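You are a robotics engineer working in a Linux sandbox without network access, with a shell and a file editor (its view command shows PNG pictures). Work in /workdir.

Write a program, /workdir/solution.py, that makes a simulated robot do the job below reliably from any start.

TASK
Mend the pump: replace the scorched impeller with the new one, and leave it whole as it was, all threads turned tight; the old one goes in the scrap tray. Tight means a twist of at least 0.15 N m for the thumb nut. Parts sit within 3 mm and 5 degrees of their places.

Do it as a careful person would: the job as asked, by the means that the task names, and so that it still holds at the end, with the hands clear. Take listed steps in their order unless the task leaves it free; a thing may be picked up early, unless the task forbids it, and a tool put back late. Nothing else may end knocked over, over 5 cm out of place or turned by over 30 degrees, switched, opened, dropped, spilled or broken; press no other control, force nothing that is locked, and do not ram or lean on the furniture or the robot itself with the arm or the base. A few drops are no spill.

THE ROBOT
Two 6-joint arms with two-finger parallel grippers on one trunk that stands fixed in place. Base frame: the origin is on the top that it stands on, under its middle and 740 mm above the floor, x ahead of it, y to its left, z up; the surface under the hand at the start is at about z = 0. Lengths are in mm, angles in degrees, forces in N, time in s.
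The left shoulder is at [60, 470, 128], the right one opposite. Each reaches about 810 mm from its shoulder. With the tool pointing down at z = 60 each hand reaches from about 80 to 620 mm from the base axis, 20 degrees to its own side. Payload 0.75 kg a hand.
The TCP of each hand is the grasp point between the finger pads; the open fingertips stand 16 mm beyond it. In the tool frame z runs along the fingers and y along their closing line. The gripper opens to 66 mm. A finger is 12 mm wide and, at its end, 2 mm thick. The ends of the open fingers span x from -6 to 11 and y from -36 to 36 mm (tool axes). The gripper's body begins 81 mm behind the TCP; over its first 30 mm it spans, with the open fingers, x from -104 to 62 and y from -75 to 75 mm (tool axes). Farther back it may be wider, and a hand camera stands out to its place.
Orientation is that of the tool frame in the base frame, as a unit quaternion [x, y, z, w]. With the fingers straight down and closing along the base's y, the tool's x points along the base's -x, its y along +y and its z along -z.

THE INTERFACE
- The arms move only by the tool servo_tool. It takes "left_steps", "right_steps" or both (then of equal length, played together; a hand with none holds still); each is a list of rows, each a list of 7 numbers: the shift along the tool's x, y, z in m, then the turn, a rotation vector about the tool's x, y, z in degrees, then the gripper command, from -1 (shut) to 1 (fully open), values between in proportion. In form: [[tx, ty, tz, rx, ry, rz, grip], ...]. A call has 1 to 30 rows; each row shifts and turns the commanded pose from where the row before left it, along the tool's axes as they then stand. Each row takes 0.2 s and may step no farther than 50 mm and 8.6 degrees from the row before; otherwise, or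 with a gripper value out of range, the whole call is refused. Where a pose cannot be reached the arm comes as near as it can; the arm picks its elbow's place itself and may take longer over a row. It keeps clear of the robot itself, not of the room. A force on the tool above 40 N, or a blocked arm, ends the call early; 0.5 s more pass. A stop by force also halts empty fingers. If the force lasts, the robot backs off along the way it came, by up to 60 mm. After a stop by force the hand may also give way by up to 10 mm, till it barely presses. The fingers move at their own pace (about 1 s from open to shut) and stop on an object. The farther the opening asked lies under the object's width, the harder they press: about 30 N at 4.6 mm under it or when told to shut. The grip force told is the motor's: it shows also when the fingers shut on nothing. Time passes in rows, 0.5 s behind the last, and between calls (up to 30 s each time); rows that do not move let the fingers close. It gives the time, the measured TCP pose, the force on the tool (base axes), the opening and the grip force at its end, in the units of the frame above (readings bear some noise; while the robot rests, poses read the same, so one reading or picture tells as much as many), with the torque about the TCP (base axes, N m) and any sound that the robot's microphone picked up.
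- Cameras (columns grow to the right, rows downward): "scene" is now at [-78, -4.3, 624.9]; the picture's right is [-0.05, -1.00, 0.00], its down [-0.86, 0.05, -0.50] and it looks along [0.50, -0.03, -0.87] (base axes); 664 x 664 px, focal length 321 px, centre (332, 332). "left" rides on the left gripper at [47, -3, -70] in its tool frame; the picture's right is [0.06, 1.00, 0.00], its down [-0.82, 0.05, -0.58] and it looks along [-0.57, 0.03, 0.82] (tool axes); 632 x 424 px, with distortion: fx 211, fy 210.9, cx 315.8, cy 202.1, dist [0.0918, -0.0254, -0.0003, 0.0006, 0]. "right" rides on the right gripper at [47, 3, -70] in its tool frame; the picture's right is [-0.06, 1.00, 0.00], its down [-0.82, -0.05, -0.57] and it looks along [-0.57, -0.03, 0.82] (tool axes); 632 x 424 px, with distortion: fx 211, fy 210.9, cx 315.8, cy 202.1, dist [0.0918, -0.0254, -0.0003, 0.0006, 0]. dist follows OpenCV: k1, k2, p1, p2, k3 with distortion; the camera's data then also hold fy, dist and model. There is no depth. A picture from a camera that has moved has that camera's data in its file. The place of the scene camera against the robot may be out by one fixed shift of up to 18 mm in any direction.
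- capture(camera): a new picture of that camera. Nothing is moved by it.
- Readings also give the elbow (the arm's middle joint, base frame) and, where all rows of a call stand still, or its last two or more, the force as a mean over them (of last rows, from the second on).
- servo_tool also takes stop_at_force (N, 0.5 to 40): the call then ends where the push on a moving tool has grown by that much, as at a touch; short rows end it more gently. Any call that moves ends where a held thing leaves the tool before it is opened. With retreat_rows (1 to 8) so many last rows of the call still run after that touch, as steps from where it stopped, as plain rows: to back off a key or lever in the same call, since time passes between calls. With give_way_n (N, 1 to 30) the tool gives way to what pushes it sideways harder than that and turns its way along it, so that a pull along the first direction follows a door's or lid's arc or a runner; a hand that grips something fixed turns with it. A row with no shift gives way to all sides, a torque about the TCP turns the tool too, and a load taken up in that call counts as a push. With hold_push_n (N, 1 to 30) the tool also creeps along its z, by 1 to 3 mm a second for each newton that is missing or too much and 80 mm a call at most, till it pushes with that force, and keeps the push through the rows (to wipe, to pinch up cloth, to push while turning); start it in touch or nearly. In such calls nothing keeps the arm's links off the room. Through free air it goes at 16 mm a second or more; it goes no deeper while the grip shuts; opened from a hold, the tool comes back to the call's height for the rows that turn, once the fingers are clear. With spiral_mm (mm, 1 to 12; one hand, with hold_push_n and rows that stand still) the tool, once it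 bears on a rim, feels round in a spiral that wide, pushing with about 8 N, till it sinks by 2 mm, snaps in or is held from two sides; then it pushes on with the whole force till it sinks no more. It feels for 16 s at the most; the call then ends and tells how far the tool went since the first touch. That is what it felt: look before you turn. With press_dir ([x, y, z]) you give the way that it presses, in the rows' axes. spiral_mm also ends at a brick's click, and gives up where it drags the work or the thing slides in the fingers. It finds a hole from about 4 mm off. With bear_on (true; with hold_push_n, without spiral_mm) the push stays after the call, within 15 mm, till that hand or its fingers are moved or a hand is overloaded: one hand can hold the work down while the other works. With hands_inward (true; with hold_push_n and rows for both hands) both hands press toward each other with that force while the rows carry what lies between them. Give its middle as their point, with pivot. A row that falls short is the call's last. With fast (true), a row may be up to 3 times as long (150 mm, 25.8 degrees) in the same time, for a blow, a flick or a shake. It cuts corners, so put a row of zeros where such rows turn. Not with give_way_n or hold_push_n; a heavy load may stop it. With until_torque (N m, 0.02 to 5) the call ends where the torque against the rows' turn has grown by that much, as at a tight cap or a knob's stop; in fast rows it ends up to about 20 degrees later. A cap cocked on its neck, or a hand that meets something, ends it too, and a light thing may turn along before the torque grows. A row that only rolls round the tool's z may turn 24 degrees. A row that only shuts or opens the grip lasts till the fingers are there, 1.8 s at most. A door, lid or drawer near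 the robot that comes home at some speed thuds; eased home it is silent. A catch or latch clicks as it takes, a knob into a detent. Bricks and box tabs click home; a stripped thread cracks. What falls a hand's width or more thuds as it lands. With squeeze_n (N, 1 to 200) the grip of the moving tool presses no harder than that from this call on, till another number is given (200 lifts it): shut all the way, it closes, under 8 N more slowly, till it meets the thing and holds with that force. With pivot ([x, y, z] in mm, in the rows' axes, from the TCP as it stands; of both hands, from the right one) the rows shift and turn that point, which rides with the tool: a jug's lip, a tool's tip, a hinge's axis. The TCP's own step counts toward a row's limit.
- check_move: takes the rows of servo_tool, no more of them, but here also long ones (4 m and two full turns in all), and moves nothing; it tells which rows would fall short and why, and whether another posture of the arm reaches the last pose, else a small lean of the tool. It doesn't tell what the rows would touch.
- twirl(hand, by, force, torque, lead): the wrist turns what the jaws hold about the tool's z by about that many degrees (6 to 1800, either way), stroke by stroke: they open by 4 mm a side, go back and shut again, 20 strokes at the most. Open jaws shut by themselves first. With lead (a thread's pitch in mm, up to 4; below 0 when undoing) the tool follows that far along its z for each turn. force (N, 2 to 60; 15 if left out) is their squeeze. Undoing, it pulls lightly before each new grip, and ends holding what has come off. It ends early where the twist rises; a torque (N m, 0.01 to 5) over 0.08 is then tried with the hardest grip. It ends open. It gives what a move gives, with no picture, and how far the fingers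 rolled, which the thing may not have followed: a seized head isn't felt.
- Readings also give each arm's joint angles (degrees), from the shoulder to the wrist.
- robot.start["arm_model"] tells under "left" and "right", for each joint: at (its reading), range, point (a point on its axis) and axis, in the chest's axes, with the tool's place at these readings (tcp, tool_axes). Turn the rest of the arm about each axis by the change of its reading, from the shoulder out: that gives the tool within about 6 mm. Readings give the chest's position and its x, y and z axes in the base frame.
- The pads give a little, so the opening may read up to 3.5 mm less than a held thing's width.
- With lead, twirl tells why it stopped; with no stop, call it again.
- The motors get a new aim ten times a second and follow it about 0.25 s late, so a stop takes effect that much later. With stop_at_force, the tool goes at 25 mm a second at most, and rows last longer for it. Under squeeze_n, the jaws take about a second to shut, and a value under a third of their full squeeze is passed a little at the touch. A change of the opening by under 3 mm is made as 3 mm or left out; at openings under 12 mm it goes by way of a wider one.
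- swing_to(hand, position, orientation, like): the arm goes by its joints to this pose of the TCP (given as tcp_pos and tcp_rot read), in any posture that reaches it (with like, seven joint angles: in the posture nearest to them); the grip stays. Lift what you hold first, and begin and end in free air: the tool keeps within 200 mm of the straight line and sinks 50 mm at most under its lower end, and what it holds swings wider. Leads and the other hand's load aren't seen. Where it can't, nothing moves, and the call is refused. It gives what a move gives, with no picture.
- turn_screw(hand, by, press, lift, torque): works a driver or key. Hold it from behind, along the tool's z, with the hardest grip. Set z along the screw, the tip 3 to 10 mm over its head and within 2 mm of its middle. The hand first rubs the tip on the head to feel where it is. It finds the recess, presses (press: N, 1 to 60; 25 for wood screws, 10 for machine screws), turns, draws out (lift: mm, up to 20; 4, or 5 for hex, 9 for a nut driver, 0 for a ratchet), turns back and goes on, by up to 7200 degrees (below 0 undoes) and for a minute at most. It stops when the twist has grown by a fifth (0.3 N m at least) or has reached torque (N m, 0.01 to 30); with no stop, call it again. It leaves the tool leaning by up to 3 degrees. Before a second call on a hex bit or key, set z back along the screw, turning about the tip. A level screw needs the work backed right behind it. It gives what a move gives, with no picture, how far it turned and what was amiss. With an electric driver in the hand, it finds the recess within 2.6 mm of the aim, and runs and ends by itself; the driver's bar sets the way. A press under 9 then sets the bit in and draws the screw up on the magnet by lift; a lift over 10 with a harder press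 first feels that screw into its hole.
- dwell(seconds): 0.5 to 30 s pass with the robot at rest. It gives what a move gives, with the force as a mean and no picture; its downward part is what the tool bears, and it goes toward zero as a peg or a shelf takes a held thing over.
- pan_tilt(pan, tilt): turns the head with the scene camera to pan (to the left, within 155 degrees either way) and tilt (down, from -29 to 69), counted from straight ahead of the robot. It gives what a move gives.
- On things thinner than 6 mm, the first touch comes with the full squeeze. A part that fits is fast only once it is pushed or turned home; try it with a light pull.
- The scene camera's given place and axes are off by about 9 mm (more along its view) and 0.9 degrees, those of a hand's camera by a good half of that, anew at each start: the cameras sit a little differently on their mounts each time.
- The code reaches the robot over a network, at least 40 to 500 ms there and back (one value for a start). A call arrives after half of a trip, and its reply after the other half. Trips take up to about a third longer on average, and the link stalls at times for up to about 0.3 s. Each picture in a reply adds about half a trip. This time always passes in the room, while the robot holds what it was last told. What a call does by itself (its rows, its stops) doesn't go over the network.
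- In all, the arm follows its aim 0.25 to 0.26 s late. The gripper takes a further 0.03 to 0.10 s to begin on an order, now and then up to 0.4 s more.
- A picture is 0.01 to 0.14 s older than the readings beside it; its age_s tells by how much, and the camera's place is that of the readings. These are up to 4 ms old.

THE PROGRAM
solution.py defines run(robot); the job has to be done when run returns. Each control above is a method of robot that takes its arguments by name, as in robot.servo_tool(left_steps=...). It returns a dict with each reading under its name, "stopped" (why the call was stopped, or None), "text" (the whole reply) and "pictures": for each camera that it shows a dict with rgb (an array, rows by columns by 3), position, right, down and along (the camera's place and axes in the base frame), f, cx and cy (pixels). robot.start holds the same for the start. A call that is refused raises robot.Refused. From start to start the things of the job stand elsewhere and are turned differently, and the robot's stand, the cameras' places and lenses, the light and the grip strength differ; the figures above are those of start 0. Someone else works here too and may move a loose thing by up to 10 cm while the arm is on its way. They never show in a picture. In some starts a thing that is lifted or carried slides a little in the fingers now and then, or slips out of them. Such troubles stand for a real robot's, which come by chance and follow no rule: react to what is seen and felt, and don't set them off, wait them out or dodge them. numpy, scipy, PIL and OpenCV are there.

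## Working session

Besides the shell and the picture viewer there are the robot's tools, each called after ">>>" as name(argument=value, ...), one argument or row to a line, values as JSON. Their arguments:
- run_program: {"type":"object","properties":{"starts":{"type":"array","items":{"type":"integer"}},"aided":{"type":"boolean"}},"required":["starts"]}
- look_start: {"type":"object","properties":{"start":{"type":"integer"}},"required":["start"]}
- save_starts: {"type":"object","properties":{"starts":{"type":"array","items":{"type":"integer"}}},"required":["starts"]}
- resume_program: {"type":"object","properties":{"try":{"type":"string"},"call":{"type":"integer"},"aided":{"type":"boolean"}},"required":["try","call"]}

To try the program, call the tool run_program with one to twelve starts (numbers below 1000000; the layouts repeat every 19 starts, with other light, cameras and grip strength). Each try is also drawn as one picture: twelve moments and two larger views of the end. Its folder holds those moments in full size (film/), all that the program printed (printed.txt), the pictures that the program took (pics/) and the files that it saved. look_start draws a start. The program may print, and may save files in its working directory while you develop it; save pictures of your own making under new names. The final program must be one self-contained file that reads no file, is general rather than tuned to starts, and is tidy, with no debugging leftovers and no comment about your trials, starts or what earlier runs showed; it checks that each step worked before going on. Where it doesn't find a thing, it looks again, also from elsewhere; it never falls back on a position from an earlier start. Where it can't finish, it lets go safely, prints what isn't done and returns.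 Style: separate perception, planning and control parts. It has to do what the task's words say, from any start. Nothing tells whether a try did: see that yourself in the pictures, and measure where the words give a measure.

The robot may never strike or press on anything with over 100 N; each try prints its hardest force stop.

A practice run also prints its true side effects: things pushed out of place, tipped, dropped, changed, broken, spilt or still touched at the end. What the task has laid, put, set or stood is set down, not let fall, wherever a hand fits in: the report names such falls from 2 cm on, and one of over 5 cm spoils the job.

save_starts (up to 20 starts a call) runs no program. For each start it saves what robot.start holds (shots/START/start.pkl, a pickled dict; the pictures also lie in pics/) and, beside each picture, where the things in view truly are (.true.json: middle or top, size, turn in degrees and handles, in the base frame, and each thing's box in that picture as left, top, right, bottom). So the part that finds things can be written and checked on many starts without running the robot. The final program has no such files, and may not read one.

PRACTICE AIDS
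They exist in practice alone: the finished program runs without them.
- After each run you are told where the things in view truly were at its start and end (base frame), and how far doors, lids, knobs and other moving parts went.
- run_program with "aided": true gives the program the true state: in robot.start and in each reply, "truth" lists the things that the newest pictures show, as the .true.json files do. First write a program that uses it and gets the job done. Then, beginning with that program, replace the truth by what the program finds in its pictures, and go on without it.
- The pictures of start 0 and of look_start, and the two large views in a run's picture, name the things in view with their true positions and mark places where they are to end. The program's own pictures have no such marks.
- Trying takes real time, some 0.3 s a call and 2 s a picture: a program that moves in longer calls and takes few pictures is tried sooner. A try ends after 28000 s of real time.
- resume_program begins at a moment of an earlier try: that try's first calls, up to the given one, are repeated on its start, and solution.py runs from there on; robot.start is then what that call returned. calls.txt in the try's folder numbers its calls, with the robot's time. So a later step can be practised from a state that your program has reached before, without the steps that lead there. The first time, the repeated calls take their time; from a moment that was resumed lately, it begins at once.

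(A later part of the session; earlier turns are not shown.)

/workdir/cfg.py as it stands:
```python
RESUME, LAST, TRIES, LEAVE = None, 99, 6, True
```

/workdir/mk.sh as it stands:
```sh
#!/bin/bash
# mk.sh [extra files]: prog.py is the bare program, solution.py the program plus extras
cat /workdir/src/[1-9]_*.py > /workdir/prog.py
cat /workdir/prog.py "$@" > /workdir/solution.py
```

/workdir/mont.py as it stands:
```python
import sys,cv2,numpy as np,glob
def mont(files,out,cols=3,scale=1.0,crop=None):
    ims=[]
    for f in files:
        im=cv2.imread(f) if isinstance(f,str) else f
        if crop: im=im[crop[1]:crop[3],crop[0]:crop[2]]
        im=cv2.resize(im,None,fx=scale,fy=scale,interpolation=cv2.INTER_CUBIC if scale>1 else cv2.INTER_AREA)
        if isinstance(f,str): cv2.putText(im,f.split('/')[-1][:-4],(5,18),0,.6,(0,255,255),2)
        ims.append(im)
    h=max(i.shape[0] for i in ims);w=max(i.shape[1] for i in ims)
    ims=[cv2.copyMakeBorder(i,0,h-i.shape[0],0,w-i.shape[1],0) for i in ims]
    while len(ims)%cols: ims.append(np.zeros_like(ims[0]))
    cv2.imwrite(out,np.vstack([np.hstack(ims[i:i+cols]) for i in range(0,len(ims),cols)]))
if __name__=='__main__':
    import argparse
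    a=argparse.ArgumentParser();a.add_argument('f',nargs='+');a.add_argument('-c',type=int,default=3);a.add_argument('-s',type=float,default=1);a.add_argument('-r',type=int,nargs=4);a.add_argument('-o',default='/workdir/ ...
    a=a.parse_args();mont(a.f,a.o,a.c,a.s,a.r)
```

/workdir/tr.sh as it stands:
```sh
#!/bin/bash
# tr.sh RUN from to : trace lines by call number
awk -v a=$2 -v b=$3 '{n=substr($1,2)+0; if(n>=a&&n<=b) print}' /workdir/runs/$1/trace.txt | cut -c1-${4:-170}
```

```bash
cd /workdir; grep -c . runs/050_start71/trace.txt; grep -E "PRINT|PARK|PICK_UP|roll 1" runs/050_start71/trace.txt | cut -c1-150; ./mk.sh devrun.py cfg.py; python -c "import ast;ast.parse(open('solution.py').read())"; awk 'length>120' prog.py
```

```text
160
[322 t0 p-1] PICK_UP
[324 t569 p-1]   roll 1 (0, 52) True twist -0.03 l tip [270.01 392.75 237.92] F[0.9 0.3 0.6] gap 51.9
[331 t586 p2]   roll 1 (0, 30) True twist 0.03 l tip [160.03 -40.56  56.74] F[-0.3 -0.9 -1.6] gap 29.9
[354 t608 p6]   roll 1 (0, 0) True twist -0.02 l tip [172.74 -39.8   14.03] F[ 0.1  2.2 -0.1] gap 14.7
[356 t610 p7] PARK
[366 t625 p8]   roll 1 (0, 52) True twist -0.02 l tip [346.64 319.46  20.5 ] F[ 1.8 -0.6 -0.9] gap 52.5
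[368 t627 p9] PICK_UP
[379 t641 p12]   roll 1 (0, 0) True twist 0.01 l tip [345.5  317.89  14.1 ] F[0.2 1.2 0.5] gap 42.8
[423 t676 p31]   roll 1 (0, 52) True twist 0.0 l tip [282.26  23.57  94.63] F[-0.3  1.3 -2. ] gap 51.8
[425 t682 p31]   roll 1 (0, 0) True twist 0.03 l tip [282.18  23.25 142.93] F[ 0.3 -1.6 -1.7] gap 0.0
[450 t707 p33]   roll 1 (0, 52) True twist 0.01 l tip [285.8   24.05 117.63] F[-0.1  1.3  0.2] gap 51.7
[451 t707 p34] PRINT DONE 706.8 125
```

>>> run_program(
  starts=[91,101,102,103,104,105,106,107,108,109,111,117],
  aided=true,
)

```text
start 91: the program ran to its end; ended at 1566 s after 857 calls; force stops 0; side effects: none; picture: runs/052_start91/film.png
truly, at the start (base frame, mm): pump housing middle [273.0, -30.0, 113.0], turned -90.0 degrees; new impeller middle [195.0, 146.0, 20.0], turned 101.0 degrees; thumb nut middle [327.0, -30.0, 118.0], turned -90.0 degrees; thumb nut middle [259.0, 13.0, 118.0], turned -90.0 degrees; thumb nut middle [259.0, -74.0, 118.0], turned -90.0 degrees; scorched impeller middle [279.0, -30.0, 98.0], turned -90.0 degrees; pump scrap top [281.0, -245.0, 15.0], turned -90.0 degrees; scrap tray middle [281.0, -245.0, 25.0], turned -90.0 degrees; pump motor middle [280.0, -30.0, 67.0], turned -90.0 degrees; pump job board middle [341.0, -30.0, 17.0], turned -90.0 degrees; pump leaflet middle [620.0, -305.0, 133.0], turned -89.0 degrees
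truly, at the end (base frame, mm): pump housing middle [273.0, -29.0, 113.0], turned -90.0 degrees; thumb nut middle [327.0, -30.0, 118.0], turned -171.0 degrees; thumb nut middle [259.0, 14.0, 118.0], turned -133.0 degrees; thumb nut middle [258.0, -73.0, 118.0], turned -11.0 degrees; scorched impeller middle [285.0, -245.0, 24.0], turned -91.0 degrees; pump scrap top [281.0, -244.0, 15.0], turned -90.0 degrees; scrap tray middle [281.0, -244.0, 25.0], turned -90.0 degrees; pump leaflet middle [620.0, -305.0, 133.0], turned -89.0 degrees; pump motor middle [279.0, -30.0, 67.0], turned -90.0 degrees; pump job board middle [341.0, -29.0, 17.0], turned -90.0 degrees
0 find the pump call 0 | 1 take off nut 1 call 11 | 2 take off nut 2 call 79 | 3 take off nut 3 call 151 | 4 take off the housing call 219 | 5 put the scorched impeller in the tray call 262 | 6 fit the new impeller call 301 | 7 put the housing back call 409 | 8 tighten nut 1 call 484 | 9 tighten nut 2 call 590 | 10 tighten nut 3 call 691 | 11 check the pump call 784 | DONE 1555.1 1706
   (call 853, pic 242)

start 101: the program ran to its end; ended at 1402 s after 815 calls; force stops 0; side effects: none; picture: runs/052_start101/film.png
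truly, at the start (base frame, mm): pump housing middle [273.0, -130.0, 113.0], turned -90.0 degrees; new impeller middle [231.0, 47.0, 20.0], turned 16.0 degrees; thumb nut middle [327.0, -130.0, 118.0], turned -90.0 degrees; thumb nut middle [259.0, -86.0, 118.0], turned -90.0 degrees; thumb nut middle [259.0, -173.0, 118.0], turned -90.0 degrees; pump scrap top [281.0, -345.0, 15.0], turned -90.0 degrees; scrap tray middle [281.0, -345.0, 25.0], turned -90.0 degrees; pump motor middle [280.0, -130.0, 67.0], turned -90.0 degrees; pump leaflet middle [617.0, -405.0, 133.0], turned -90.0 degrees; pump job board middle [341.0, -130.0, 17.0], turned -90.0 degrees
truly, at the end (base frame, mm): pump housing middle [273.0, -133.0, 113.0], turned -92.0 degrees; new impeller middle [279.0, -133.0, 98.0], turned -2.0 degrees; thumb nut middle [327.0, -134.0, 118.0], turned 53.0 degrees; thumb nut middle [260.0, -89.0, 118.0], turned 146.0 degrees; thumb nut middle [257.0, -176.0, 118.0], turned -69.0 degrees; scorched impeller middle [283.0, -347.0, 24.0], turned -89.0 degrees; pump scrap top [281.0, -345.0, 15.0], turned -90.0 degrees; scrap tray middle [281.0, -345.0, 25.0], turned -90.0 degrees; pump motor middle [280.0, -133.0, 67.0], turned -92.0 degrees; pump job board middle [341.0, -130.0, 17.0], turned -90.0 degrees; pump leaflet middle [617.0, -405.0, 133.0], turned -90.0 degrees
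0 find the pump call 0 | 1 take off nut 1 call 11 | 2 take off nut 2 call 77 | 3 take off nut 3 call 143 | 4 take off the housing call 208 | 5 put the scorched impeller in the tray call 249 | 6 fit the new impeller call 293 | 7 put the housing back call 367 | 8 tighten nut 1 call 446 | 9 tighten nut 2 call 549 | 10 tighten nut 3 call 654 | 11 check the pump call 755 | DONE 1392.5 1561
   (call 811, pic 226)

start 102: the program ran to its end; ended at 1392 s after 1050 calls; force stops 0; side effects: none; picture: runs/052_start102/film.png
truly, at the start (base frame, mm): pump housing middle [273.0, 20.0, 113.0], turned -90.0 degrees; new impeller middle [240.0, 134.0, 20.0], turned -136.0 degrees; thumb nut middle [327.0, 20.0, 118.0], turned -90.0 degrees; thumb nut middle [259.0, 63.0, 118.0], turned -90.0 degrees; thumb nut middle [259.0, -24.0, 118.0], turned -90.0 degrees; pump scrap top [281.0, -195.0, 15.0], turned -90.0 degrees; scrap tray middle [281.0, -195.0, 25.0], turned -90.0 degrees; pump motor middle [280.0, 20.0, 67.0], turned -90.0 degrees; pump job board middle [341.0, 20.0, 17.0], turned -90.0 degrees; pump leaflet middle [613.0, -257.0, 133.0], turned -90.0 degrees
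truly, at the end (base frame, mm): pump housing middle [273.0, 18.0, 113.0], turned -89.0 degrees; new impeller middle [278.0, 18.0, 98.0], turned -90.0 degrees; thumb nut middle [326.0, 19.0, 118.0], turned -151.0 degrees; thumb nut middle [257.0, 61.0, 118.0], turned 15.0 degrees; thumb nut middle [258.0, -26.0, 118.0], turned 122.0 degrees; scorched impeller middle [282.0, -194.0, 24.0], turned -90.0 degrees; pump scrap top [281.0, -195.0, 15.0], turned -90.0 degrees; scrap tray middle [281.0, -195.0, 25.0], turned -90.0 degrees; pump leaflet middle [613.0, -257.0, 133.0], turned -90.0 degrees; pump motor middle [279.0, 18.0, 67.0], turned -89.0 degrees
0 find the pump call 0 | 1 take off nut 1 call 11 | 2 take off nut 2 call 90 | 3 take off nut 3 call 157 | 4 take off the housing call 236 | 5 put the scorched impeller in the tray call 285 | 6 fit the new impeller call 336 | 7 put the housing back call 410 | the pump is not seen clearly; trying again
   (call 474, pic 119)
8 tighten nut 1 call 545 | 9 tighten nut 2 call 691 | the thumb nut slipped out of the fingers; trying again
   (call 703, pic 204)
10 tighten nut 3 call 839 | 11 check the pump call 973 | DONE 1383.0 1647
   (call 1046, pic 287)

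start 103: the program ran to its end; ended at 1347 s after 895 calls; force stops 0; side effects: none; picture: runs/052_start103/film.png
truly, at the start (base frame, mm): pump housing middle [273.0, 20.0, 113.0], turned -90.0 degrees; new impeller middle [164.0, 106.0, 14.0], turned -151.0 degrees; thumb nut middle [327.0, 20.0, 118.0], turned -90.0 degrees; thumb nut middle [259.0, 63.0, 118.0], turned -90.0 degrees; thumb nut middle [259.0, -24.0, 118.0], turned -90.0 degrees; pump scrap top [281.0, -195.0, 15.0], turned -90.0 degrees; scrap tray middle [281.0, -195.0, 25.0], turned -90.0 degrees; pump motor middle [280.0, 20.0, 67.0], turned -90.0 degrees; pump job board middle [341.0, 20.0, 17.0], turned -90.0 degrees; pump leaflet middle [617.0, -256.0, 133.0], turned -91.0 degrees
truly, at the end (base frame, mm): pump housing middle [275.0, 20.0, 113.0], turned -92.0 degrees; new impeller middle [281.0, 21.0, 98.0], turned 178.0 degrees; thumb nut middle [329.0, 19.0, 118.0], turned -60.0 degrees; thumb nut middle [262.0, 65.0, 118.0], turned 159.0 degrees; thumb nut middle [259.0, -22.0, 118.0], turned -156.0 degrees; scorched impeller middle [281.0, -197.0, 24.0], turned -92.0 degrees; pump scrap top [281.0, -195.0, 15.0], turned -90.0 degrees; scrap tray middle [281.0, -195.0, 25.0], turned -90.0 degrees; pump leaflet middle [617.0, -256.0, 133.0], turned -91.0 degrees; pump motor middle [282.0, 21.0, 67.0], turned -92.0 degrees
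0 find the pump call 0 | 1 take off nut 1 call 13 | 2 take off nut 2 call 86 | 3 take off nut 3 call 152 | 4 take off the housing call 227 | 5 put the scorched impeller in the tray call 269 | 6 fit the new impeller call 316 | 7 put the housing back call 408 | 8 tighten nut 1 call 475 | 9 tighten nut 2 call 583 | 10 tighten nut 3 call 706 | 11 check the pump call 818 | DONE 1337.5 1494
   (call 891, pic 247)

start 104: the program ran to its end; ended at 1716 s after 1115 calls; force stops 0; side effects: none; picture: runs/052_start104/film.png
truly, at the start (base frame, mm): pump housing middle [273.0, 20.0, 113.0], turned -90.0 degrees; new impeller middle [170.0, -21.0, 15.0], turned -164.0 degrees; thumb nut middle [327.0, 20.0, 118.0], turned -90.0 degrees; thumb nut middle [259.0, 63.0, 118.0], turned -90.0 degrees; thumb nut middle [259.0, -24.0, 118.0], turned -90.0 degrees; scorched impeller middle [279.0, 20.0, 98.0], turned -90.0 degrees; pump scrap top [281.0, -195.0, 15.0], turned -90.0 degrees; pump motor middle [280.0, 20.0, 67.0], turned -90.0 degrees; scrap tray middle [281.0, -195.0, 25.0], turned -90.0 degrees; pump job board middle [341.0, 20.0, 17.0], turned -90.0 degrees; pump leaflet middle [618.0, -232.0, 133.0], turned -89.0 degrees
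truly, at the end (base frame, mm): pump housing middle [272.0, 17.0, 113.0], turned -87.0 degrees; new impeller middle [278.0, 17.0, 98.0], turned -178.0 degrees; thumb nut middle [326.0, 19.0, 118.0], turned 95.0 degrees; thumb nut middle [256.0, 60.0, 118.0], turned -11.0 degrees; thumb nut middle [259.0, -27.0, 118.0], turned 152.0 degrees; scorched impeller middle [280.0, -193.0, 24.0], turned -91.0 degrees; pump scrap top [281.0, -196.0, 15.0], turned -90.0 degrees; scrap tray middle [281.0, -196.0, 25.0], turned -90.0 degrees; pump leaflet middle [618.0, -232.0, 133.0], turned -89.0 degrees; pump motor middle [279.0, 17.0, 67.0], turned -87.0 degrees
0 find the pump call 0 | 1 take off nut 1 call 11 | 2 take off nut 2 call 81 | 3 take off nut 3 call 146 | 4 take off the housing call 234 | 5 put the scorched impeller in the tray call 271 | the scorched impeller slipped out of the fingers; trying again
   (call 306, pic 77)
6 fit the new impeller call 337 | 7 put the housing back call 449 | 8 tighten nut 1 call 527 | 9 tighten nut 2 call 648 | 10 tighten nut 3 call 758 | the thumb nut slipped out of the fingers; trying again
   (call 780, pic 216)
the fingers do not get round the thumb nut; trying again
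   (call 860, pic 230)
11 check the pump call 1026 | DONE 1705.6 1827
   (call 1111, pic 283)

start 105: the program ran to its end; ended at 1439 s after 927 calls; force stops 0; side effects: none; picture: runs/052_start105/film.png
truly, at the start (base frame, mm): pump housing middle [273.0, -30.0, 113.0], turned -90.0 degrees; new impeller middle [201.0, 143.0, 20.0], turned 131.0 degrees; thumb nut middle [327.0, -30.0, 118.0], turned -90.0 degrees; thumb nut middle [259.0, 13.0, 118.0], turned -90.0 degrees; thumb nut middle [259.0, -74.0, 118.0], turned -90.0 degrees; scorched impeller middle [279.0, -30.0, 98.0], turned -90.0 degrees; pump scrap top [281.0, -245.0, 15.0], turned -90.0 degrees; scrap tray middle [281.0, -245.0, 25.0], turned -90.0 degrees; pump motor middle [280.0, -30.0, 67.0], turned -90.0 degrees; pump job board middle [341.0, -30.0, 17.0], turned -90.0 degrees; pump leaflet middle [611.0, -300.0, 133.0], turned -90.0 degrees
truly, at the end (base frame, mm): pump housing middle [272.0, -29.0, 113.0], turned -93.0 degrees; new impeller middle [277.0, -30.0, 98.0], turned 178.0 degrees; thumb nut middle [325.0, -32.0, 118.0], turned -174.0 degrees; thumb nut middle [259.0, 15.0, 118.0], turned -142.0 degrees; thumb nut middle [255.0, -72.0, 118.0], turned 150.0 degrees; scorched impeller middle [280.0, -240.0, 24.0], turned -89.0 degrees; pump scrap top [281.0, -244.0, 15.0], turned -90.0 degrees; scrap tray middle [281.0, -244.0, 25.0], turned -90.0 degrees; pump leaflet middle [611.0, -300.0, 133.0], turned -90.0 degrees; pump motor middle [278.0, -30.0, 67.0], turned -92.0 degrees; pump job board middle [341.0, -29.0, 17.0], turned -90.0 degrees
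0 find the pump call 0 | 1 take off nut 1 call 11 | 2 take off nut 2 call 82 | 3 take off nut 3 call 154 | 4 take off the housing call 224 | 5 put the scorched impeller in the tray call 270 | 6 fit the new impeller call 312 | 7 put the housing back call 440 | 8 tighten nut 1 call 514 | 9 tighten nut 2 call 630 | 10 tighten nut 3 call 747 | 11 check the pump call 853 | DONE 1430.3 1641
   (call 923, pic 248)

start 106: the program ran to its end; ended at 1688 s after 921 calls; force stops 0; side effects: none; picture: runs/052_start106/film.png
truly, at the start (base frame, mm): pump housing middle [273.0, 20.0, 113.0], turned -90.0 degrees; new impeller middle [195.0, 158.0, 20.0], turned 23.0 degrees; thumb nut middle [327.0, 20.0, 118.0], turned -90.0 degrees; thumb nut middle [259.0, 64.0, 118.0], turned -90.0 degrees; thumb nut middle [259.0, -23.0, 118.0], turned -90.0 degrees; pump scrap top [281.0, -195.0, 15.0], turned -90.0 degrees; pump motor middle [280.0, 20.0, 67.0], turned -90.0 degrees; pump job board middle [341.0, 20.0, 17.0], turned -90.0 degrees; scrap tray middle [281.0, -195.0, 25.0], turned -90.0 degrees; pump leaflet middle [621.0, -285.0, 133.0], turned -90.0 degrees
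truly, at the end (base frame, mm): pump housing middle [274.0, 18.0, 113.0], turned -90.0 degrees; new impeller middle [280.0, 18.0, 98.0], turned 1.0 degrees; thumb nut middle [328.0, 18.0, 118.0], turned -96.0 degrees; thumb nut middle [259.0, 61.0, 118.0], turned -178.0 degrees; thumb nut middle [260.0, -26.0, 118.0], turned 75.0 degrees; scorched impeller middle [281.0, -193.0, 24.0], turned -91.0 degrees; pump scrap top [282.0, -195.0, 15.0], turned -90.0 degrees; scrap tray middle [282.0, -195.0, 25.0], turned -90.0 degrees; pump leaflet middle [621.0, -285.0, 133.0], turned -90.0 degrees; pump motor middle [281.0, 18.0, 67.0], turned -90.0 degrees
0 find the pump call 0 | 1 take off nut 1 call 11 | 2 take off nut 2 call 82 | 3 take off nut 3 call 152 | the thumb nut slipped out of the fingers; trying again
   (call 207, pic 60)
4 take off the housing call 286 | 5 put the scorched impeller in the tray call 330 | 6 fit the new impeller call 375 | 7 put the housing back call 454 | 8 tighten nut 1 call 522 | 9 tighten nut 2 call 625 | 10 tighten nut 3 call 734 | 11 check the pump call 852 | DONE 1676.6 1831
   (call 917, pic 248)

start 107: the program ran to its end; ended at 1593 s after 886 calls; force stops 0; side effects: none; picture: runs/052_start107/film.png
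truly, at the start (base frame, mm): pump housing middle [273.0, 20.0, 113.0], turned -90.0 degrees; new impeller middle [221.0, 175.0, 20.0], turned -66.0 degrees; thumb nut middle [327.0, 20.0, 118.0], turned -90.0 degrees; thumb nut middle [259.0, 64.0, 118.0], turned -90.0 degrees; thumb nut middle [259.0, -23.0, 118.0], turned -90.0 degrees; pump scrap top [281.0, -195.0, 15.0], turned -90.0 degrees; pump motor middle [280.0, 20.0, 67.0], turned -90.0 degrees; scrap tray middle [281.0, -195.0, 25.0], turned -90.0 degrees; pump job board middle [341.0, 20.0, 17.0], turned -90.0 degrees; pump leaflet middle [611.0, -250.0, 133.0], turned -90.0 degrees
truly, at the end (base frame, mm): pump housing middle [275.0, 18.0, 113.0], turned -92.0 degrees; new impeller middle [280.0, 18.0, 98.0], turned -91.0 degrees; thumb nut middle [328.0, 17.0, 118.0], turned -67.0 degrees; thumb nut middle [261.0, 62.0, 118.0], turned 154.0 degrees; thumb nut middle [259.0, -25.0, 118.0], turned 1.0 degrees; scorched impeller middle [283.0, -194.0, 24.0], turned -92.0 degrees; pump scrap top [282.0, -196.0, 15.0], turned -90.0 degrees; scrap tray middle [282.0, -196.0, 25.0], turned -90.0 degrees; pump leaflet middle [611.0, -250.0, 133.0], turned -90.0 degrees; pump motor middle [281.0, 18.0, 67.0], turned -92.0 degrees
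0 find the pump call 0 | 1 take off nut 1 call 11 | 2 take off nut 2 call 93 | 3 take off nut 3 call 157 | 4 take off the housing call 226 | 5 put the scorched impeller in the tray call 270 | 6 fit the new impeller call 322 | 7 put the housing back call 393 | 8 tighten nut 1 call 463 | 9 tighten nut 2 call 587 | 10 tighten nut 3 call 691 | 11 check the pump call 804 | DONE 1581.8 1720
   (call 882, pic 248)

start 108: the program ran to its end; ended at 1236 s after 914 calls; force stops 0; side effects: none; picture: runs/052_start108/film.png
truly, at the start (base frame, mm): pump housing middle [273.0, 20.0, 113.0], turned -90.0 degrees; new impeller middle [265.0, 252.0, 20.0], turned 124.0 degrees; thumb nut middle [327.0, 20.0, 118.0], turned -90.0 degrees; thumb nut middle [259.0, 64.0, 118.0], turned -90.0 degrees; thumb nut middle [259.0, -23.0, 118.0], turned -90.0 degrees; pump scrap top [281.0, -195.0, 15.0], turned -90.0 degrees; scrap tray middle [281.0, -195.0, 25.0], turned -90.0 degrees; pump motor middle [280.0, 20.0, 67.0], turned -90.0 degrees; pump job board middle [341.0, 20.0, 17.0], turned -90.0 degrees; pump leaflet middle [615.0, -150.0, 133.0], turned -89.0 degrees
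truly, at the end (base frame, mm): pump housing middle [272.0, 21.0, 113.0], turned -91.0 degrees; thumb nut middle [325.0, 21.0, 118.0], turned 121.0 degrees; thumb nut middle [258.0, 65.0, 118.0], turned 161.0 degrees; thumb nut middle [256.0, -22.0, 118.0], turned -169.0 degrees; scorched impeller middle [282.0, -192.0, 24.0], turned -90.0 degrees; pump scrap top [281.0, -195.0, 15.0], turned -90.0 degrees; scrap tray middle [281.0, -195.0, 25.0], turned -90.0 degrees; pump motor middle [278.0, 21.0, 67.0], turned -91.0 degrees; pump leaflet middle [615.0, -150.0, 133.0], turned -89.0 degrees
0 find the pump call 0 | 1 take off nut 1 call 11 | 2 take off nut 2 call 101 | 3 take off nut 3 call 174 | 4 take off the housing call 267 | 5 put the scorched impeller in the tray call 309 | 6 fit the new impeller call 359 | 7 put the housing back call 424 | 8 tighten nut 1 call 493 | 9 tighten nut 2 call 607 | 10 tighten nut 3 call 728 | 11 check the pump call 840 | DONE 1226.8 1395
   (call 910, pic 244)

start 109: the program ran to its end; ended at 1252 s after 864 calls; force stops 0; side effects: none; picture: runs/052_start109/film.png
truly, at the start (base frame, mm): pump housing middle [273.0, 20.0, 113.0], turned -90.0 degrees; new impeller middle [163.0, -43.0, 14.0], turned -61.0 degrees; thumb nut middle [327.0, 20.0, 118.0], turned -90.0 degrees; thumb nut middle [259.0, 63.0, 118.0], turned -90.0 degrees; thumb nut middle [259.0, -24.0, 118.0], turned -90.0 degrees; scorched impeller middle [279.0, 20.0, 98.0], turned -90.0 degrees; pump scrap top [281.0, -195.0, 15.0], turned -90.0 degrees; pump motor middle [280.0, 20.0, 67.0], turned -90.0 degrees; scrap tray middle [281.0, -195.0, 25.0], turned -90.0 degrees; pump job board middle [341.0, 20.0, 17.0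], turned -90.0 degrees; pump leaflet middle [611.0, -250.0, 133.0], turned -90.0 degrees
truly, at the end (base frame, mm): pump housing middle [272.0, 17.0, 113.0], turned -90.0 degrees; new impeller middle [278.0, 18.0, 98.0], turned 0.0 degrees; thumb nut middle [326.0, 18.0, 118.0], turned 121.0 degrees; thumb nut middle [257.0, 61.0, 118.0], turned 13.0 degrees; thumb nut middle [258.0, -26.0, 118.0], turned 173.0 degrees; scorched impeller middle [279.0, -193.0, 24.0], turned -89.0 degrees; pump scrap top [281.0, -195.0, 15.0], turned -90.0 degrees; scrap tray middle [281.0, -195.0, 25.0], turned -90.0 degrees; pump leaflet middle [611.0, -250.0, 133.0], turned -90.0 degrees; pump motor middle [279.0, 18.0, 67.0], turned -90.0 degrees; pump job board middle [341.0, 20.0, 17.0], turned -90.0 degrees
0 find the pump call 0 | 1 take off nut 1 call 11 | 2 take off nut 2 call 75 | 3 take off nut 3 call 151 | 4 take off the housing call 210 | 5 put the scorched impeller in the tray call 259 | 6 fit the new impeller call 314 | 7 put the housing back call 408 | 8 tighten nut 1 call 477 | 9 tighten nut 2 call 581 | 10 tighten nut 3 call 680 | the thumb nut slipped out of the fingers; trying again
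   (call 692, pic 202)
11 check the pump call 793 | DONE 1242.9 1412
   (call 860, pic 240)

start 111: the program ran to its end; ended at 1786 s after 1003 calls; force stops 1, the hardest at 256 N; side effects: none; picture: runs/052_start111/film.png
truly, at the start (base frame, mm): pump housing middle [273.0, -80.0, 113.0], turned -90.0 degrees; new impeller middle [159.0, -28.0, 13.0], turned 77.0 degrees; thumb nut middle [327.0, -80.0, 118.0], turned -90.0 degrees; thumb nut middle [259.0, -36.0, 118.0], turned -90.0 degrees; thumb nut middle [259.0, -123.0, 118.0], turned -90.0 degrees; pump scrap top [281.0, -295.0, 15.0], turned -90.0 degrees; scrap tray middle [281.0, -295.0, 25.0], turned -90.0 degrees; pump motor middle [280.0, -80.0, 67.0], turned -90.0 degrees; pump leaflet middle [613.0, -329.0, 133.0], turned -89.0 degrees; pump job board middle [341.0, -80.0, 17.0], turned -90.0 degrees
truly, at the end (base frame, mm): pump housing middle [272.0, -84.0, 113.0], turned -90.0 degrees; new impeller middle [278.0, -84.0, 98.0], turned -180.0 degrees; thumb nut middle [326.0, -84.0, 118.0], turned 29.0 degrees; thumb nut middle [258.0, -41.0, 118.0], turned 17.0 degrees; thumb nut middle [258.0, -128.0, 118.0], turned 140.0 degrees; scorched impeller middle [277.0, -295.0, 24.0], turned -90.0 degrees; pump scrap top [281.0, -295.0, 15.0], turned -90.0 degrees; scrap tray middle [281.0, -295.0, 25.0], turned -90.0 degrees; pump motor middle [279.0, -84.0, 67.0], turned -90.0 degrees; pump leaflet middle [613.0, -329.0, 133.0], turned -89.0 degrees; pump job board middle [341.0, -80.0, 17.0], turned -90.0 degrees
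0 find the pump call 0 | 1 take off nut 1 call 11 | 2 take off nut 2 call 89 | 3 take off nut 3 call 154 | 4 take off the housing call 223 | 5 put the scorched impeller in the tray call 264 | 6 fit the new impeller call 303 | the right arm was stopped: stopped in row 1 (right hand): the force on the tool passed its limit at 256 N (the readings are from after the stop); the commanded pose is now the measured one; trying again
   (call 320, pic 78)
the fingers shut to 1.0 mm on the new impeller; trying again
   (call 374, pic 89)
something lies where the new impeller is to go; trying again
   (call 447, pic 107)
7 put the housing back call 532 | 8 tighten nut 1 call 599 | 9 tighten nut 2 call 715 | 10 tighten nut 3 call 829 | 11 check the pump call 935 | DONE 1776.2 1882
   (call 999, pic 261)

start 117: the program ran to its end; ended at 1349 s after 854 calls; force stops 0; side effects: none; picture: runs/052_start117/film.png
truly, at the start (base frame, mm): pump housing middle [273.0, -130.0, 113.0], turned -90.0 degrees; new impeller middle [158.0, -56.0, 13.0], turned -51.0 degrees; thumb nut middle [327.0, -130.0, 118.0], turned -90.0 degrees; thumb nut middle [259.0, -86.0, 118.0], turned -90.0 degrees; thumb nut middle [259.0, -173.0, 118.0], turned -90.0 degrees; pump scrap top [281.0, -345.0, 15.0], turned -90.0 degrees; scrap tray middle [281.0, -345.0, 25.0], turned -90.0 degrees; pump motor middle [280.0, -130.0, 67.0], turned -90.0 degrees; pump job board middle [341.0, -130.0, 17.0], turned -90.0 degrees; pump leaflet middle [611.0, -400.0, 133.0], turned -90.0 degrees
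truly, at the end (base frame, mm): pump housing middle [271.0, -134.0, 113.0], turned -90.0 degrees; thumb nut middle [324.0, -133.0, 118.0], turned 52.0 degrees; thumb nut middle [256.0, -90.0, 118.0], turned -25.0 degrees; thumb nut middle [256.0, -177.0, 118.0], turned 64.0 degrees; scorched impeller middle [282.0, -345.0, 24.0], turned -91.0 degrees; pump scrap top [282.0, -344.0, 15.0], turned -90.0 degrees; scrap tray middle [282.0, -344.0, 25.0], turned -90.0 degrees; pump motor middle [277.0, -134.0, 67.0], turned -90.0 degrees; pump job board middle [341.0, -129.0, 17.0], turned -90.0 degrees; pump leaflet middle [611.0, -400.0, 133.0], turned -90.0 degrees
0 find the pump call 0 | 1 take off nut 1 call 11 | the thumb nut slipped out of the fingers; trying again
   (call 60, pic 21)
2 take off nut 2 call 93 | 3 take off nut 3 call 161 | 4 take off the housing call 224 | 5 put the scorched impeller in the tray call 264 | 6 fit the new impeller call 308 | 7 put the housing back call 399 | 8 tighten nut 1 call 465 | 9 tighten nut 2 call 574 | 10 tighten nut 3 call 671 | 11 check the pump call 781 | DONE 1340.3 1523
   (call 850, pic 237)
```

```bash
cd /workdir; ./tr.sh 052_start111 303 460 | cut -c1-200 | grep -v "^\[[0-9]* t[0-9]* p[0-9]*\]     track new" | head -150
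```

```text
[303 t580 p75]     track scorched impeller 0.76 105 [-0.22 -0.02  0.51 -0.    0.02 -0.02]
[303 t580 p75]     find scorched impeller 0.76 105 [ 278.77 -297.3    14.61   -0.02    0.   -178.8 ]
[303 t580 p75]     colour 0.89
[303 t580 p75] ===== 6 fit the new impeller p housing [406.0, -178.0, 39.0] y-121.0 t0;  impeller [159.0, -28.0, 9.0] y77.0 t0; thumb nut [427.0, -53.0, 18.0] y-39.0 t0; 
[303 t580 p75] PICK_UP
[303 t580 p75] ENGAGE
[303 t580 p75] REST
[304 t586 p75]   follow 15 r tip [166.21 -29.48  61.14] F[-1.  -3.5 -0.9] gap 52.3 err [ 0.81 -1.82 -3.87] j [77. 24. 86. -2. 72. 47.]
[305 t586 p76]     find new impeller 0.86 119 [162.97 -29.12  -0.54  -0.21  -0.1  167.81]
[306 t589 p76]   roll 1 (0, 30) True twist 0.03 r tip [165.9  -27.98  60.83] F[-0.7 -1.   0.5] gap 30.4
[306 t589 p76] CLOSE_IN
[307 t591 p76]   follow 9 r tip [167.28 -29.15  24.52] F[ 0.8 -0.6  1.8] gap 30.4 err [ 1.4  -1.73 -2.95] j [77. 27. 89. -2. 66. 48.]
[311 t596 p76]   settle 4 [ 0.1  -0.74 -1.34 -0.14  0.25 -0.16] [-0.4  1.  -1.9]
[313 t598 p77]   follow 6 r tip [165.29 -26.14   9.22] F[1.  1.  1.5] gap 30.4 err [0.1  0.64 3.8 ] j [77. 28. 90. -2. 63. 48.]
[317 t602 p77]   settle 4 [-0.09  0.44  0.72 -0.17 -0.23  0.06] [ 0.3 -2.   0.8]
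[320 t605 p78] REPLY stopped in row 1 (right hand): the force on the tool passed its limit at 256 N (the readings are from after the stop); the commanded pose is now the 
[320 t605 p78] PRINT the right arm was stopped: stopped in row 1 (right hand): the force on the tool passed its limit at 256 N (the readings are from after the stop); the
[320 t605 p78] RECOVER
[321 t606 p78] REPLY None ['stops so far: 1, the hardest at 256 N']
[322 t608 p78] REPLY None ['stops so far: 1, the hardest at 256 N']
[322 t608 p78]   roll 1 (0, 66.0) True twist -0.02 r tip [129.59  30.89  86.27] F[-0.4  0.8 -1. ] gap 66.0
[323 t611 p78] REPLY None ['stops so far: 1, the hardest at 256 N']
[323 t611 p78]   follow 12 r tip [128.2   32.49 148.26] F[ 0.  -0.8 -1.9] gap 66.0 err [-1.48  0.94 16.81] j [80. 19. 78.  6. 68. 50.]
[323 t611 p78] PICK_UP
[323 t611 p78] ENGAGE
[323 t611 p78] REST
[324 t613 p78] REPLY None ['stops so far: 1, the hardest at 256 N']
[324 t613 p78]   roll 1 (0, 52) True twist 0.01 r tip [128.17  32.7  149.26] F[ 1.3  0.9 -1.3] gap 52.0
[325 t617 p78] REPLY None ['stops so far: 1, the hardest at 256 N']
[325 t617 p78]   follow 14 r tip [158.97 -19.58  70.74] F[-1.3 -3.6 -1. ] gap 52.0 err [-1.06  5.49 17.51] j [ 78.  23.  86.  -1.  70. -42.]
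[326 t617 p79]     find new impeller 0.57 57 [168.74 -20.13  41.07  -2.52  87.6   -4.95]
[326 t617 p79]     colour 0.0
[326 t617 p79] SEARCH
[326 t617 p79] REST
[326 t617 p79] REST
[327 t623 p79] REPLY None ['stops so far: 1, the hardest at 256 N']
[327 t623 p79]   follow 21 r tip [ 267.01 -391.66  228.25] F[ 0.3  0.3 -1.8] gap 52.0 err [-3.01 -2.59 -1.77] j [ 19. -27. 113.   1.  92.  22.]
[328 t623 p80] ENGAGE
[328 t623 p80] REST
[329 t626 p80] REPLY None ['stops so far: 1, the hardest at 256 N']
[329 t626 p80]   roll 1 (0, 14) True twist 0.03 l tip [265.24 392.   233.72] F[0.5 0.2 0.3] gap 14.3
[331 t628 p81] REPLY None ['stops so far: 1, the hardest at 256 N']
[331 t628 p81]   roll 1 (0, 40) True twist 0.01 l tip [265.24 392.   233.72] F[ 0.1 -0.2 -0.7] gap 40.3
[333 t629 p82] REPLY None ['stops so far: 1, the hardest at 256 N']
[333 t629 p82]   roll 1 (0, 66.0) True twist 0.01 l tip [265.22 392.15 233.69] F[ 0.3  0.2 -0.9] gap 66.0
[334 t629 p83] fingers 0.97 [ 3.39  2.64  7.05 -0.27 -0.09  0.37]
[335 t635 p83] REPLY None ['stops so far: 1, the hardest at 256 N']
[335 t635 p83]   follow 21 l tip [282.38 -17.96 159.61] F[-2.6  5.5 -2.7] gap 66.0 err [-0.06  2.52 -8.4 ] j [ 66.  43.  34.  -1. 104.  66.]
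[336 t635 p84]     pump 70 0.74 171 [ 9.16 -5.17 -4.62  1.02 -4.13 -1.37]
[337 t640 p84] REPLY None ['stops so far: 1, the hardest at 256 N']
[337 t640 p84]   follow 15 l tip [138.6  233.21 106.05] F[ 1.3 -2.4 -0.4] gap 66.0 err [0.79 3.07 1.05] j [ 76. -15. 127.  -5.  68.  77.]
[338 t640 p85]     find new impeller 0.83 115 [ 150.87  239.98   -1.17    0.06   -0.1  -177.45]
[338 t640 p85] ENGAGE
[338 t640 p85] REST
[339 t653 p85] REPLY None ['stops so far: 1, the hardest at 256 N']
[339 t653 p85]   follow 12 l tip [270.61 386.67 230.17] F[-1.5  0.5 -1.4] gap 66.0 err [ 0.56 -3.32  0.17] j [ 26. -27. 113.  -3.  90.  24.]
[340 t660 p85] REPLY None ['stops so far: 1, the hardest at 256 N']
[341 t661 p85] REPLY None ['stops so far: 1, the hardest at 256 N']
[341 t661 p85]   follow 33 r tip [143.31 218.16  51.13] F[-1.  -5.1  0. ] gap 52.0 err [-8.59  2.98  8.22] j [ 82.  49.  53.   7.  40. -14.]
[342 t661 p86]     find new impeller 0.82 95 [140.27 241.99  -2.47   0.15   0.03  95.6 ]
[342 t661 p86] CLOSE_IN
[343 t674 p86] REPLY None ['stops so far: 1, the hardest at 256 N']
[343 t674 p86]   follow 9 r tip [137.17 237.88  33.2 ] F[-0.8 -3.8  0.2] gap 52.0 err [-3.95  3.99 11.49] j [ 82.  56.  44.   9.  42. -17.]
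[344 t675 p86] REPLY None ['stops so far: 1, the hardest at 256 N']
[345 t676 p86] REPLY None ['stops so far: 1, the hardest at 256 N']
[346 t677 p86] REPLY None ['stops so far: 1, the hardest at 256 N']
[347 t678 p86] REPLY None ['stops so far: 1, the hardest at 256 N']
[348 t679 p86] REPLY None ['stops so far: 1, the hardest at 256 N']
[348 t679 p86]   settle 5 [ 0.15  0.5  -0.21  0.25 -0.35 -0.36] [0.4 2.2 0.5]
[350 t682 p87] REPLY None ['stops so far: 1, the hardest at 256 N']
[350 t682 p87]   follow 6 r tip [139.46 247.47   7.08] F[-1.7 -8.   1. ] gap 52.0 err [-1.1   0.36  2.23] j [ 82.  62.  37.   9.  44. -16.]
[351 t683 p87] REPLY None ['stops so far: 1, the hardest at 256 N']
[352 t684 p87] REPLY None ['stops so far: 1, the hardest at 256 N']
[353 t685 p87] REPLY None ['stops so far: 1, the hardest at 256 N']
[354 t686 p87] REPLY None ['stops so far: 1, the hardest at 256 N']
[355 t687 p87] REPLY None ['stops so far: 1, the hardest at 256 N']
[356 t688 p87] REPLY None ['stops so far: 1, the hardest at 256 N']
[357 t689 p87] REPLY None ['stops so far: 1, the hardest at 256 N']
[358 t690 p87] REPLY None ['stops so far: 1, the hardest at 256 N']
[359 t691 p87] REPLY None ['stops so far: 1, the hardest at 256 N']
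[359 t691 p87]   settle 9 [-0.17 -0.19 -0.69 -0.29 -0.05 -0.27] [0.6 2.8 0.5]
[360 t692 p87] REPLY None ['stops so far: 1, the hardest at 256 N']
[362 t694 p88] REPLY None ['stops so far: 1, the hardest at 256 N']
[363 t695 p88] REPLY None ['stops so far: 1, the hardest at 256 N']
[364 t696 p88] REPLY None ['stops so far: 1, the hardest at 256 N']
[365 t697 p88] REPLY None ['stops so far: 1, the hardest at 256 N']
[366 t698 p88] REPLY None ['stops so far: 1, the hardest at 256 N']
[367 t699 p88] REPLY None ['stops so far: 1, the hardest at 256 N']
[368 t700 p88] REPLY None ['stops so far: 1, the hardest at 256 N']
[369 t701 p88] REPLY None ['stops so far: 1, the hardest at 256 N']
[370 t702 p88] REPLY None ['stops so far: 1, the hardest at 256 N']
[371 t703 p88] REPLY None ['stops so far: 1, the hardest at 256 N']
[371 t703 p88]   settle 10 [ 0.65  0.04 -0.42 -0.52 -0.15 -0.24] [ 0.2 -1.3  0.2]
[372 t704 p88] REPLY None ['stops so far: 1, the hardest at 256 N']
[374 t706 p89] REPLY None ['stops so far: 1, the hardest at 256 N']
[374 t706 p89]   roll 1 (0, 0) True twist -0.03 r tip [143.01 246.86   5.12] F[-1.  -3.2  0.8] gap 1.0
[374 t706 p89] PRINT the fingers shut to 1.0 mm on the new impeller; trying again
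[374 t706 p89] RECOVER
[375 t707 p89] REPLY None ['stops so far: 1, the hardest at 256 N']
[376 t709 p89] REPLY None ['stops so far: 1, the hardest at 256 N']
[376 t709 p89]   roll 1 (0, 11.0) True twist -0.05 r tip [142.47 246.31   5.75] F[-0.2 -1.5 -0.1] gap 10.9
[377 t712 p89] REPLY None ['stops so far: 1, the hardest at 256 N']
[377 t712 p89]   follow 12 r tip [142.03 244.78  36.07] F[ 1.1  0.9 -1.5] gap 10.9 err [ -0.4   -1.31 -14.5 ] j [ 82.  61.  31.   7.  51. -14.]
[377 t712 p89] PICK_UP
[377 t712 p89] ENGAGE
[377 t712 p89] REST
[378 t722 p89] REPLY None ['stops so far: 1, the hardest at 256 N']
[378 t722 p89]   roll 1 (0, 52) True twist -0.01 r tip [142.22 246.65  48.59] F[-0.4 -2.9 -1.4] gap 51.5
[379 t725 p89] REPLY None ['stops so far: 1, the hardest at 256 N']
[379 t725 p89]   follow 8 r tip [152.17 207.97  28.4 ] F[0.6 2.2 1.1] gap 51.5 err [-0.73 -4.02 -7.93] j [ 75.  49.  63.  44.  34. -62.]
[380 t725 p90] SEARCH
[380 t725 p90] REST
[380 t725 p90] REST
[381 t732 p90] REPLY None ['stops so far: 1, the hardest at 256 N']
[382 t734 p90] REPLY None ['stops so far: 1, the hardest at 256 N']
[382 t734 p90]   follow 34 r tip [ 265.23 -392.67  212.18] F[-1.8 -1.2 -1.4] gap 51.5 err [ -4.08  -3.41 -17.85] j [ 19. -26. 115.   2.  91.  21.]
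[383 t734 p91] ENGAGE
[383 t734 p91] REST
[384 t738 p91] REPLY None ['stops so far: 1, the hardest at 256 N']
[384 t738 p91]   follow 12 l tip [137.89 253.6  104.47] F[ 0.3  2.4 -0.4] gap 66.0 err [ 1.61  3.49 -0.53] j [ 75. -18. 131.  -5.  68.  31.]
[385 t738 p92]     find new impeller 0.85 117 [150.19 262.22  -0.73  -0.06   0.02  92.55]
[385 t738 p92] ENGAGE
[385 t738 p92] REST
[386 t751 p92] REPLY None ['stops so far: 1, the hardest at 256 N']
[386 t751 p92]   follow 12 l tip [270.59 388.31 230.27] F[-3.   1.3 -1.7] gap 66.0 err [ 0.53 -1.66  0.27] j [ 26. -27. 114.  -3.  90.  24.]
[387 t758 p92] REPLY None ['stops so far: 1, the hardest at 256 N']
[388 t760 p92] REPLY None ['stops so far: 1, the hardest at 256 N']
[388 t760 p92]   follow 34 r tip [144.99 226.01  30.66] F[-0.5 -4.1  0.3] gap 51.5 err [-6.48 -5.34 -7.65] j [ 81.  48.  62.  16.  23. -22.]
[389 t760 p93] SEARCH
[389 t760 p93] REST
[389 t760 p93] REST
[390 t767 p93] REPLY None ['stops so far: 1, the hardest at 256 N']
[391 t769 p93] REPLY None ['stops so far: 1, the hardest at 256 N']
[391 t769 p93]   follow 35 r tip [ 265.78 -389.5   215.65] F[-2.3 -0.7 -2.5] gap 51.5 err [ -3.61  -0.15 -14.37] j [ 20. -26. 115.   1.  92.  22.]
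[392 t769 p94] ENGAGE
[392 t769 p94] REST
[393 t773 p94] REPLY None ['stops so far: 1, the hardest at 256 N']
[393 t773 p94]   follow 12 l tip [137.07 252.6  102.69] F[-0.7  3.8 -1.6] gap 66.0 err [ 0.78  2.59 -2.31] j [ 75. -18. 131.  -5.  67.  31.]
[394 t773 p95]     find new impeller 0.82 113 [ 149.8   262.45   -0.99    0.07   -0.06 -177.74]
[394 t773 p95] ENGAGE
[394 t773 p95] REST
[395 t786 p95] REPLY None ['stops so far: 1, the hardest at 256 N']
[395 t786 p95]   follow 12 l tip [272.01 387.21 230.76] F[-2.6  0.7 -1.9] gap 66.0 err [ 1.95 -2.75  0.76] j [ 26. -27. 113.  -3.  90.  24.]
[396 t793 p95] REPLY None ['stops so far: 1, the hardest at 256 N']
[397 t794 p95] REPLY None ['stops so far: 1, the hardest at 256 N']
[397 t794 p95]   follow 34 r tip [139.41 230.82  34.58] F[-1.  -3.3  1.3] gap 51.5 err [-11.34  -0.85  -3.62] j [ 82.  49.  61.  16.  23. -22.]
[398 t794 p96] SEARCH
[398 t794 p96] REST
[398 t794 p96] REST
[399 t802 p96] REPLY None ['stops so far: 1, the hardest at 256 N']
```

```bash
cd /workdir; python lv.py 052_start111 75 76 77 78 79 80 -c 3 -s 1
```

```text
(no output)
```

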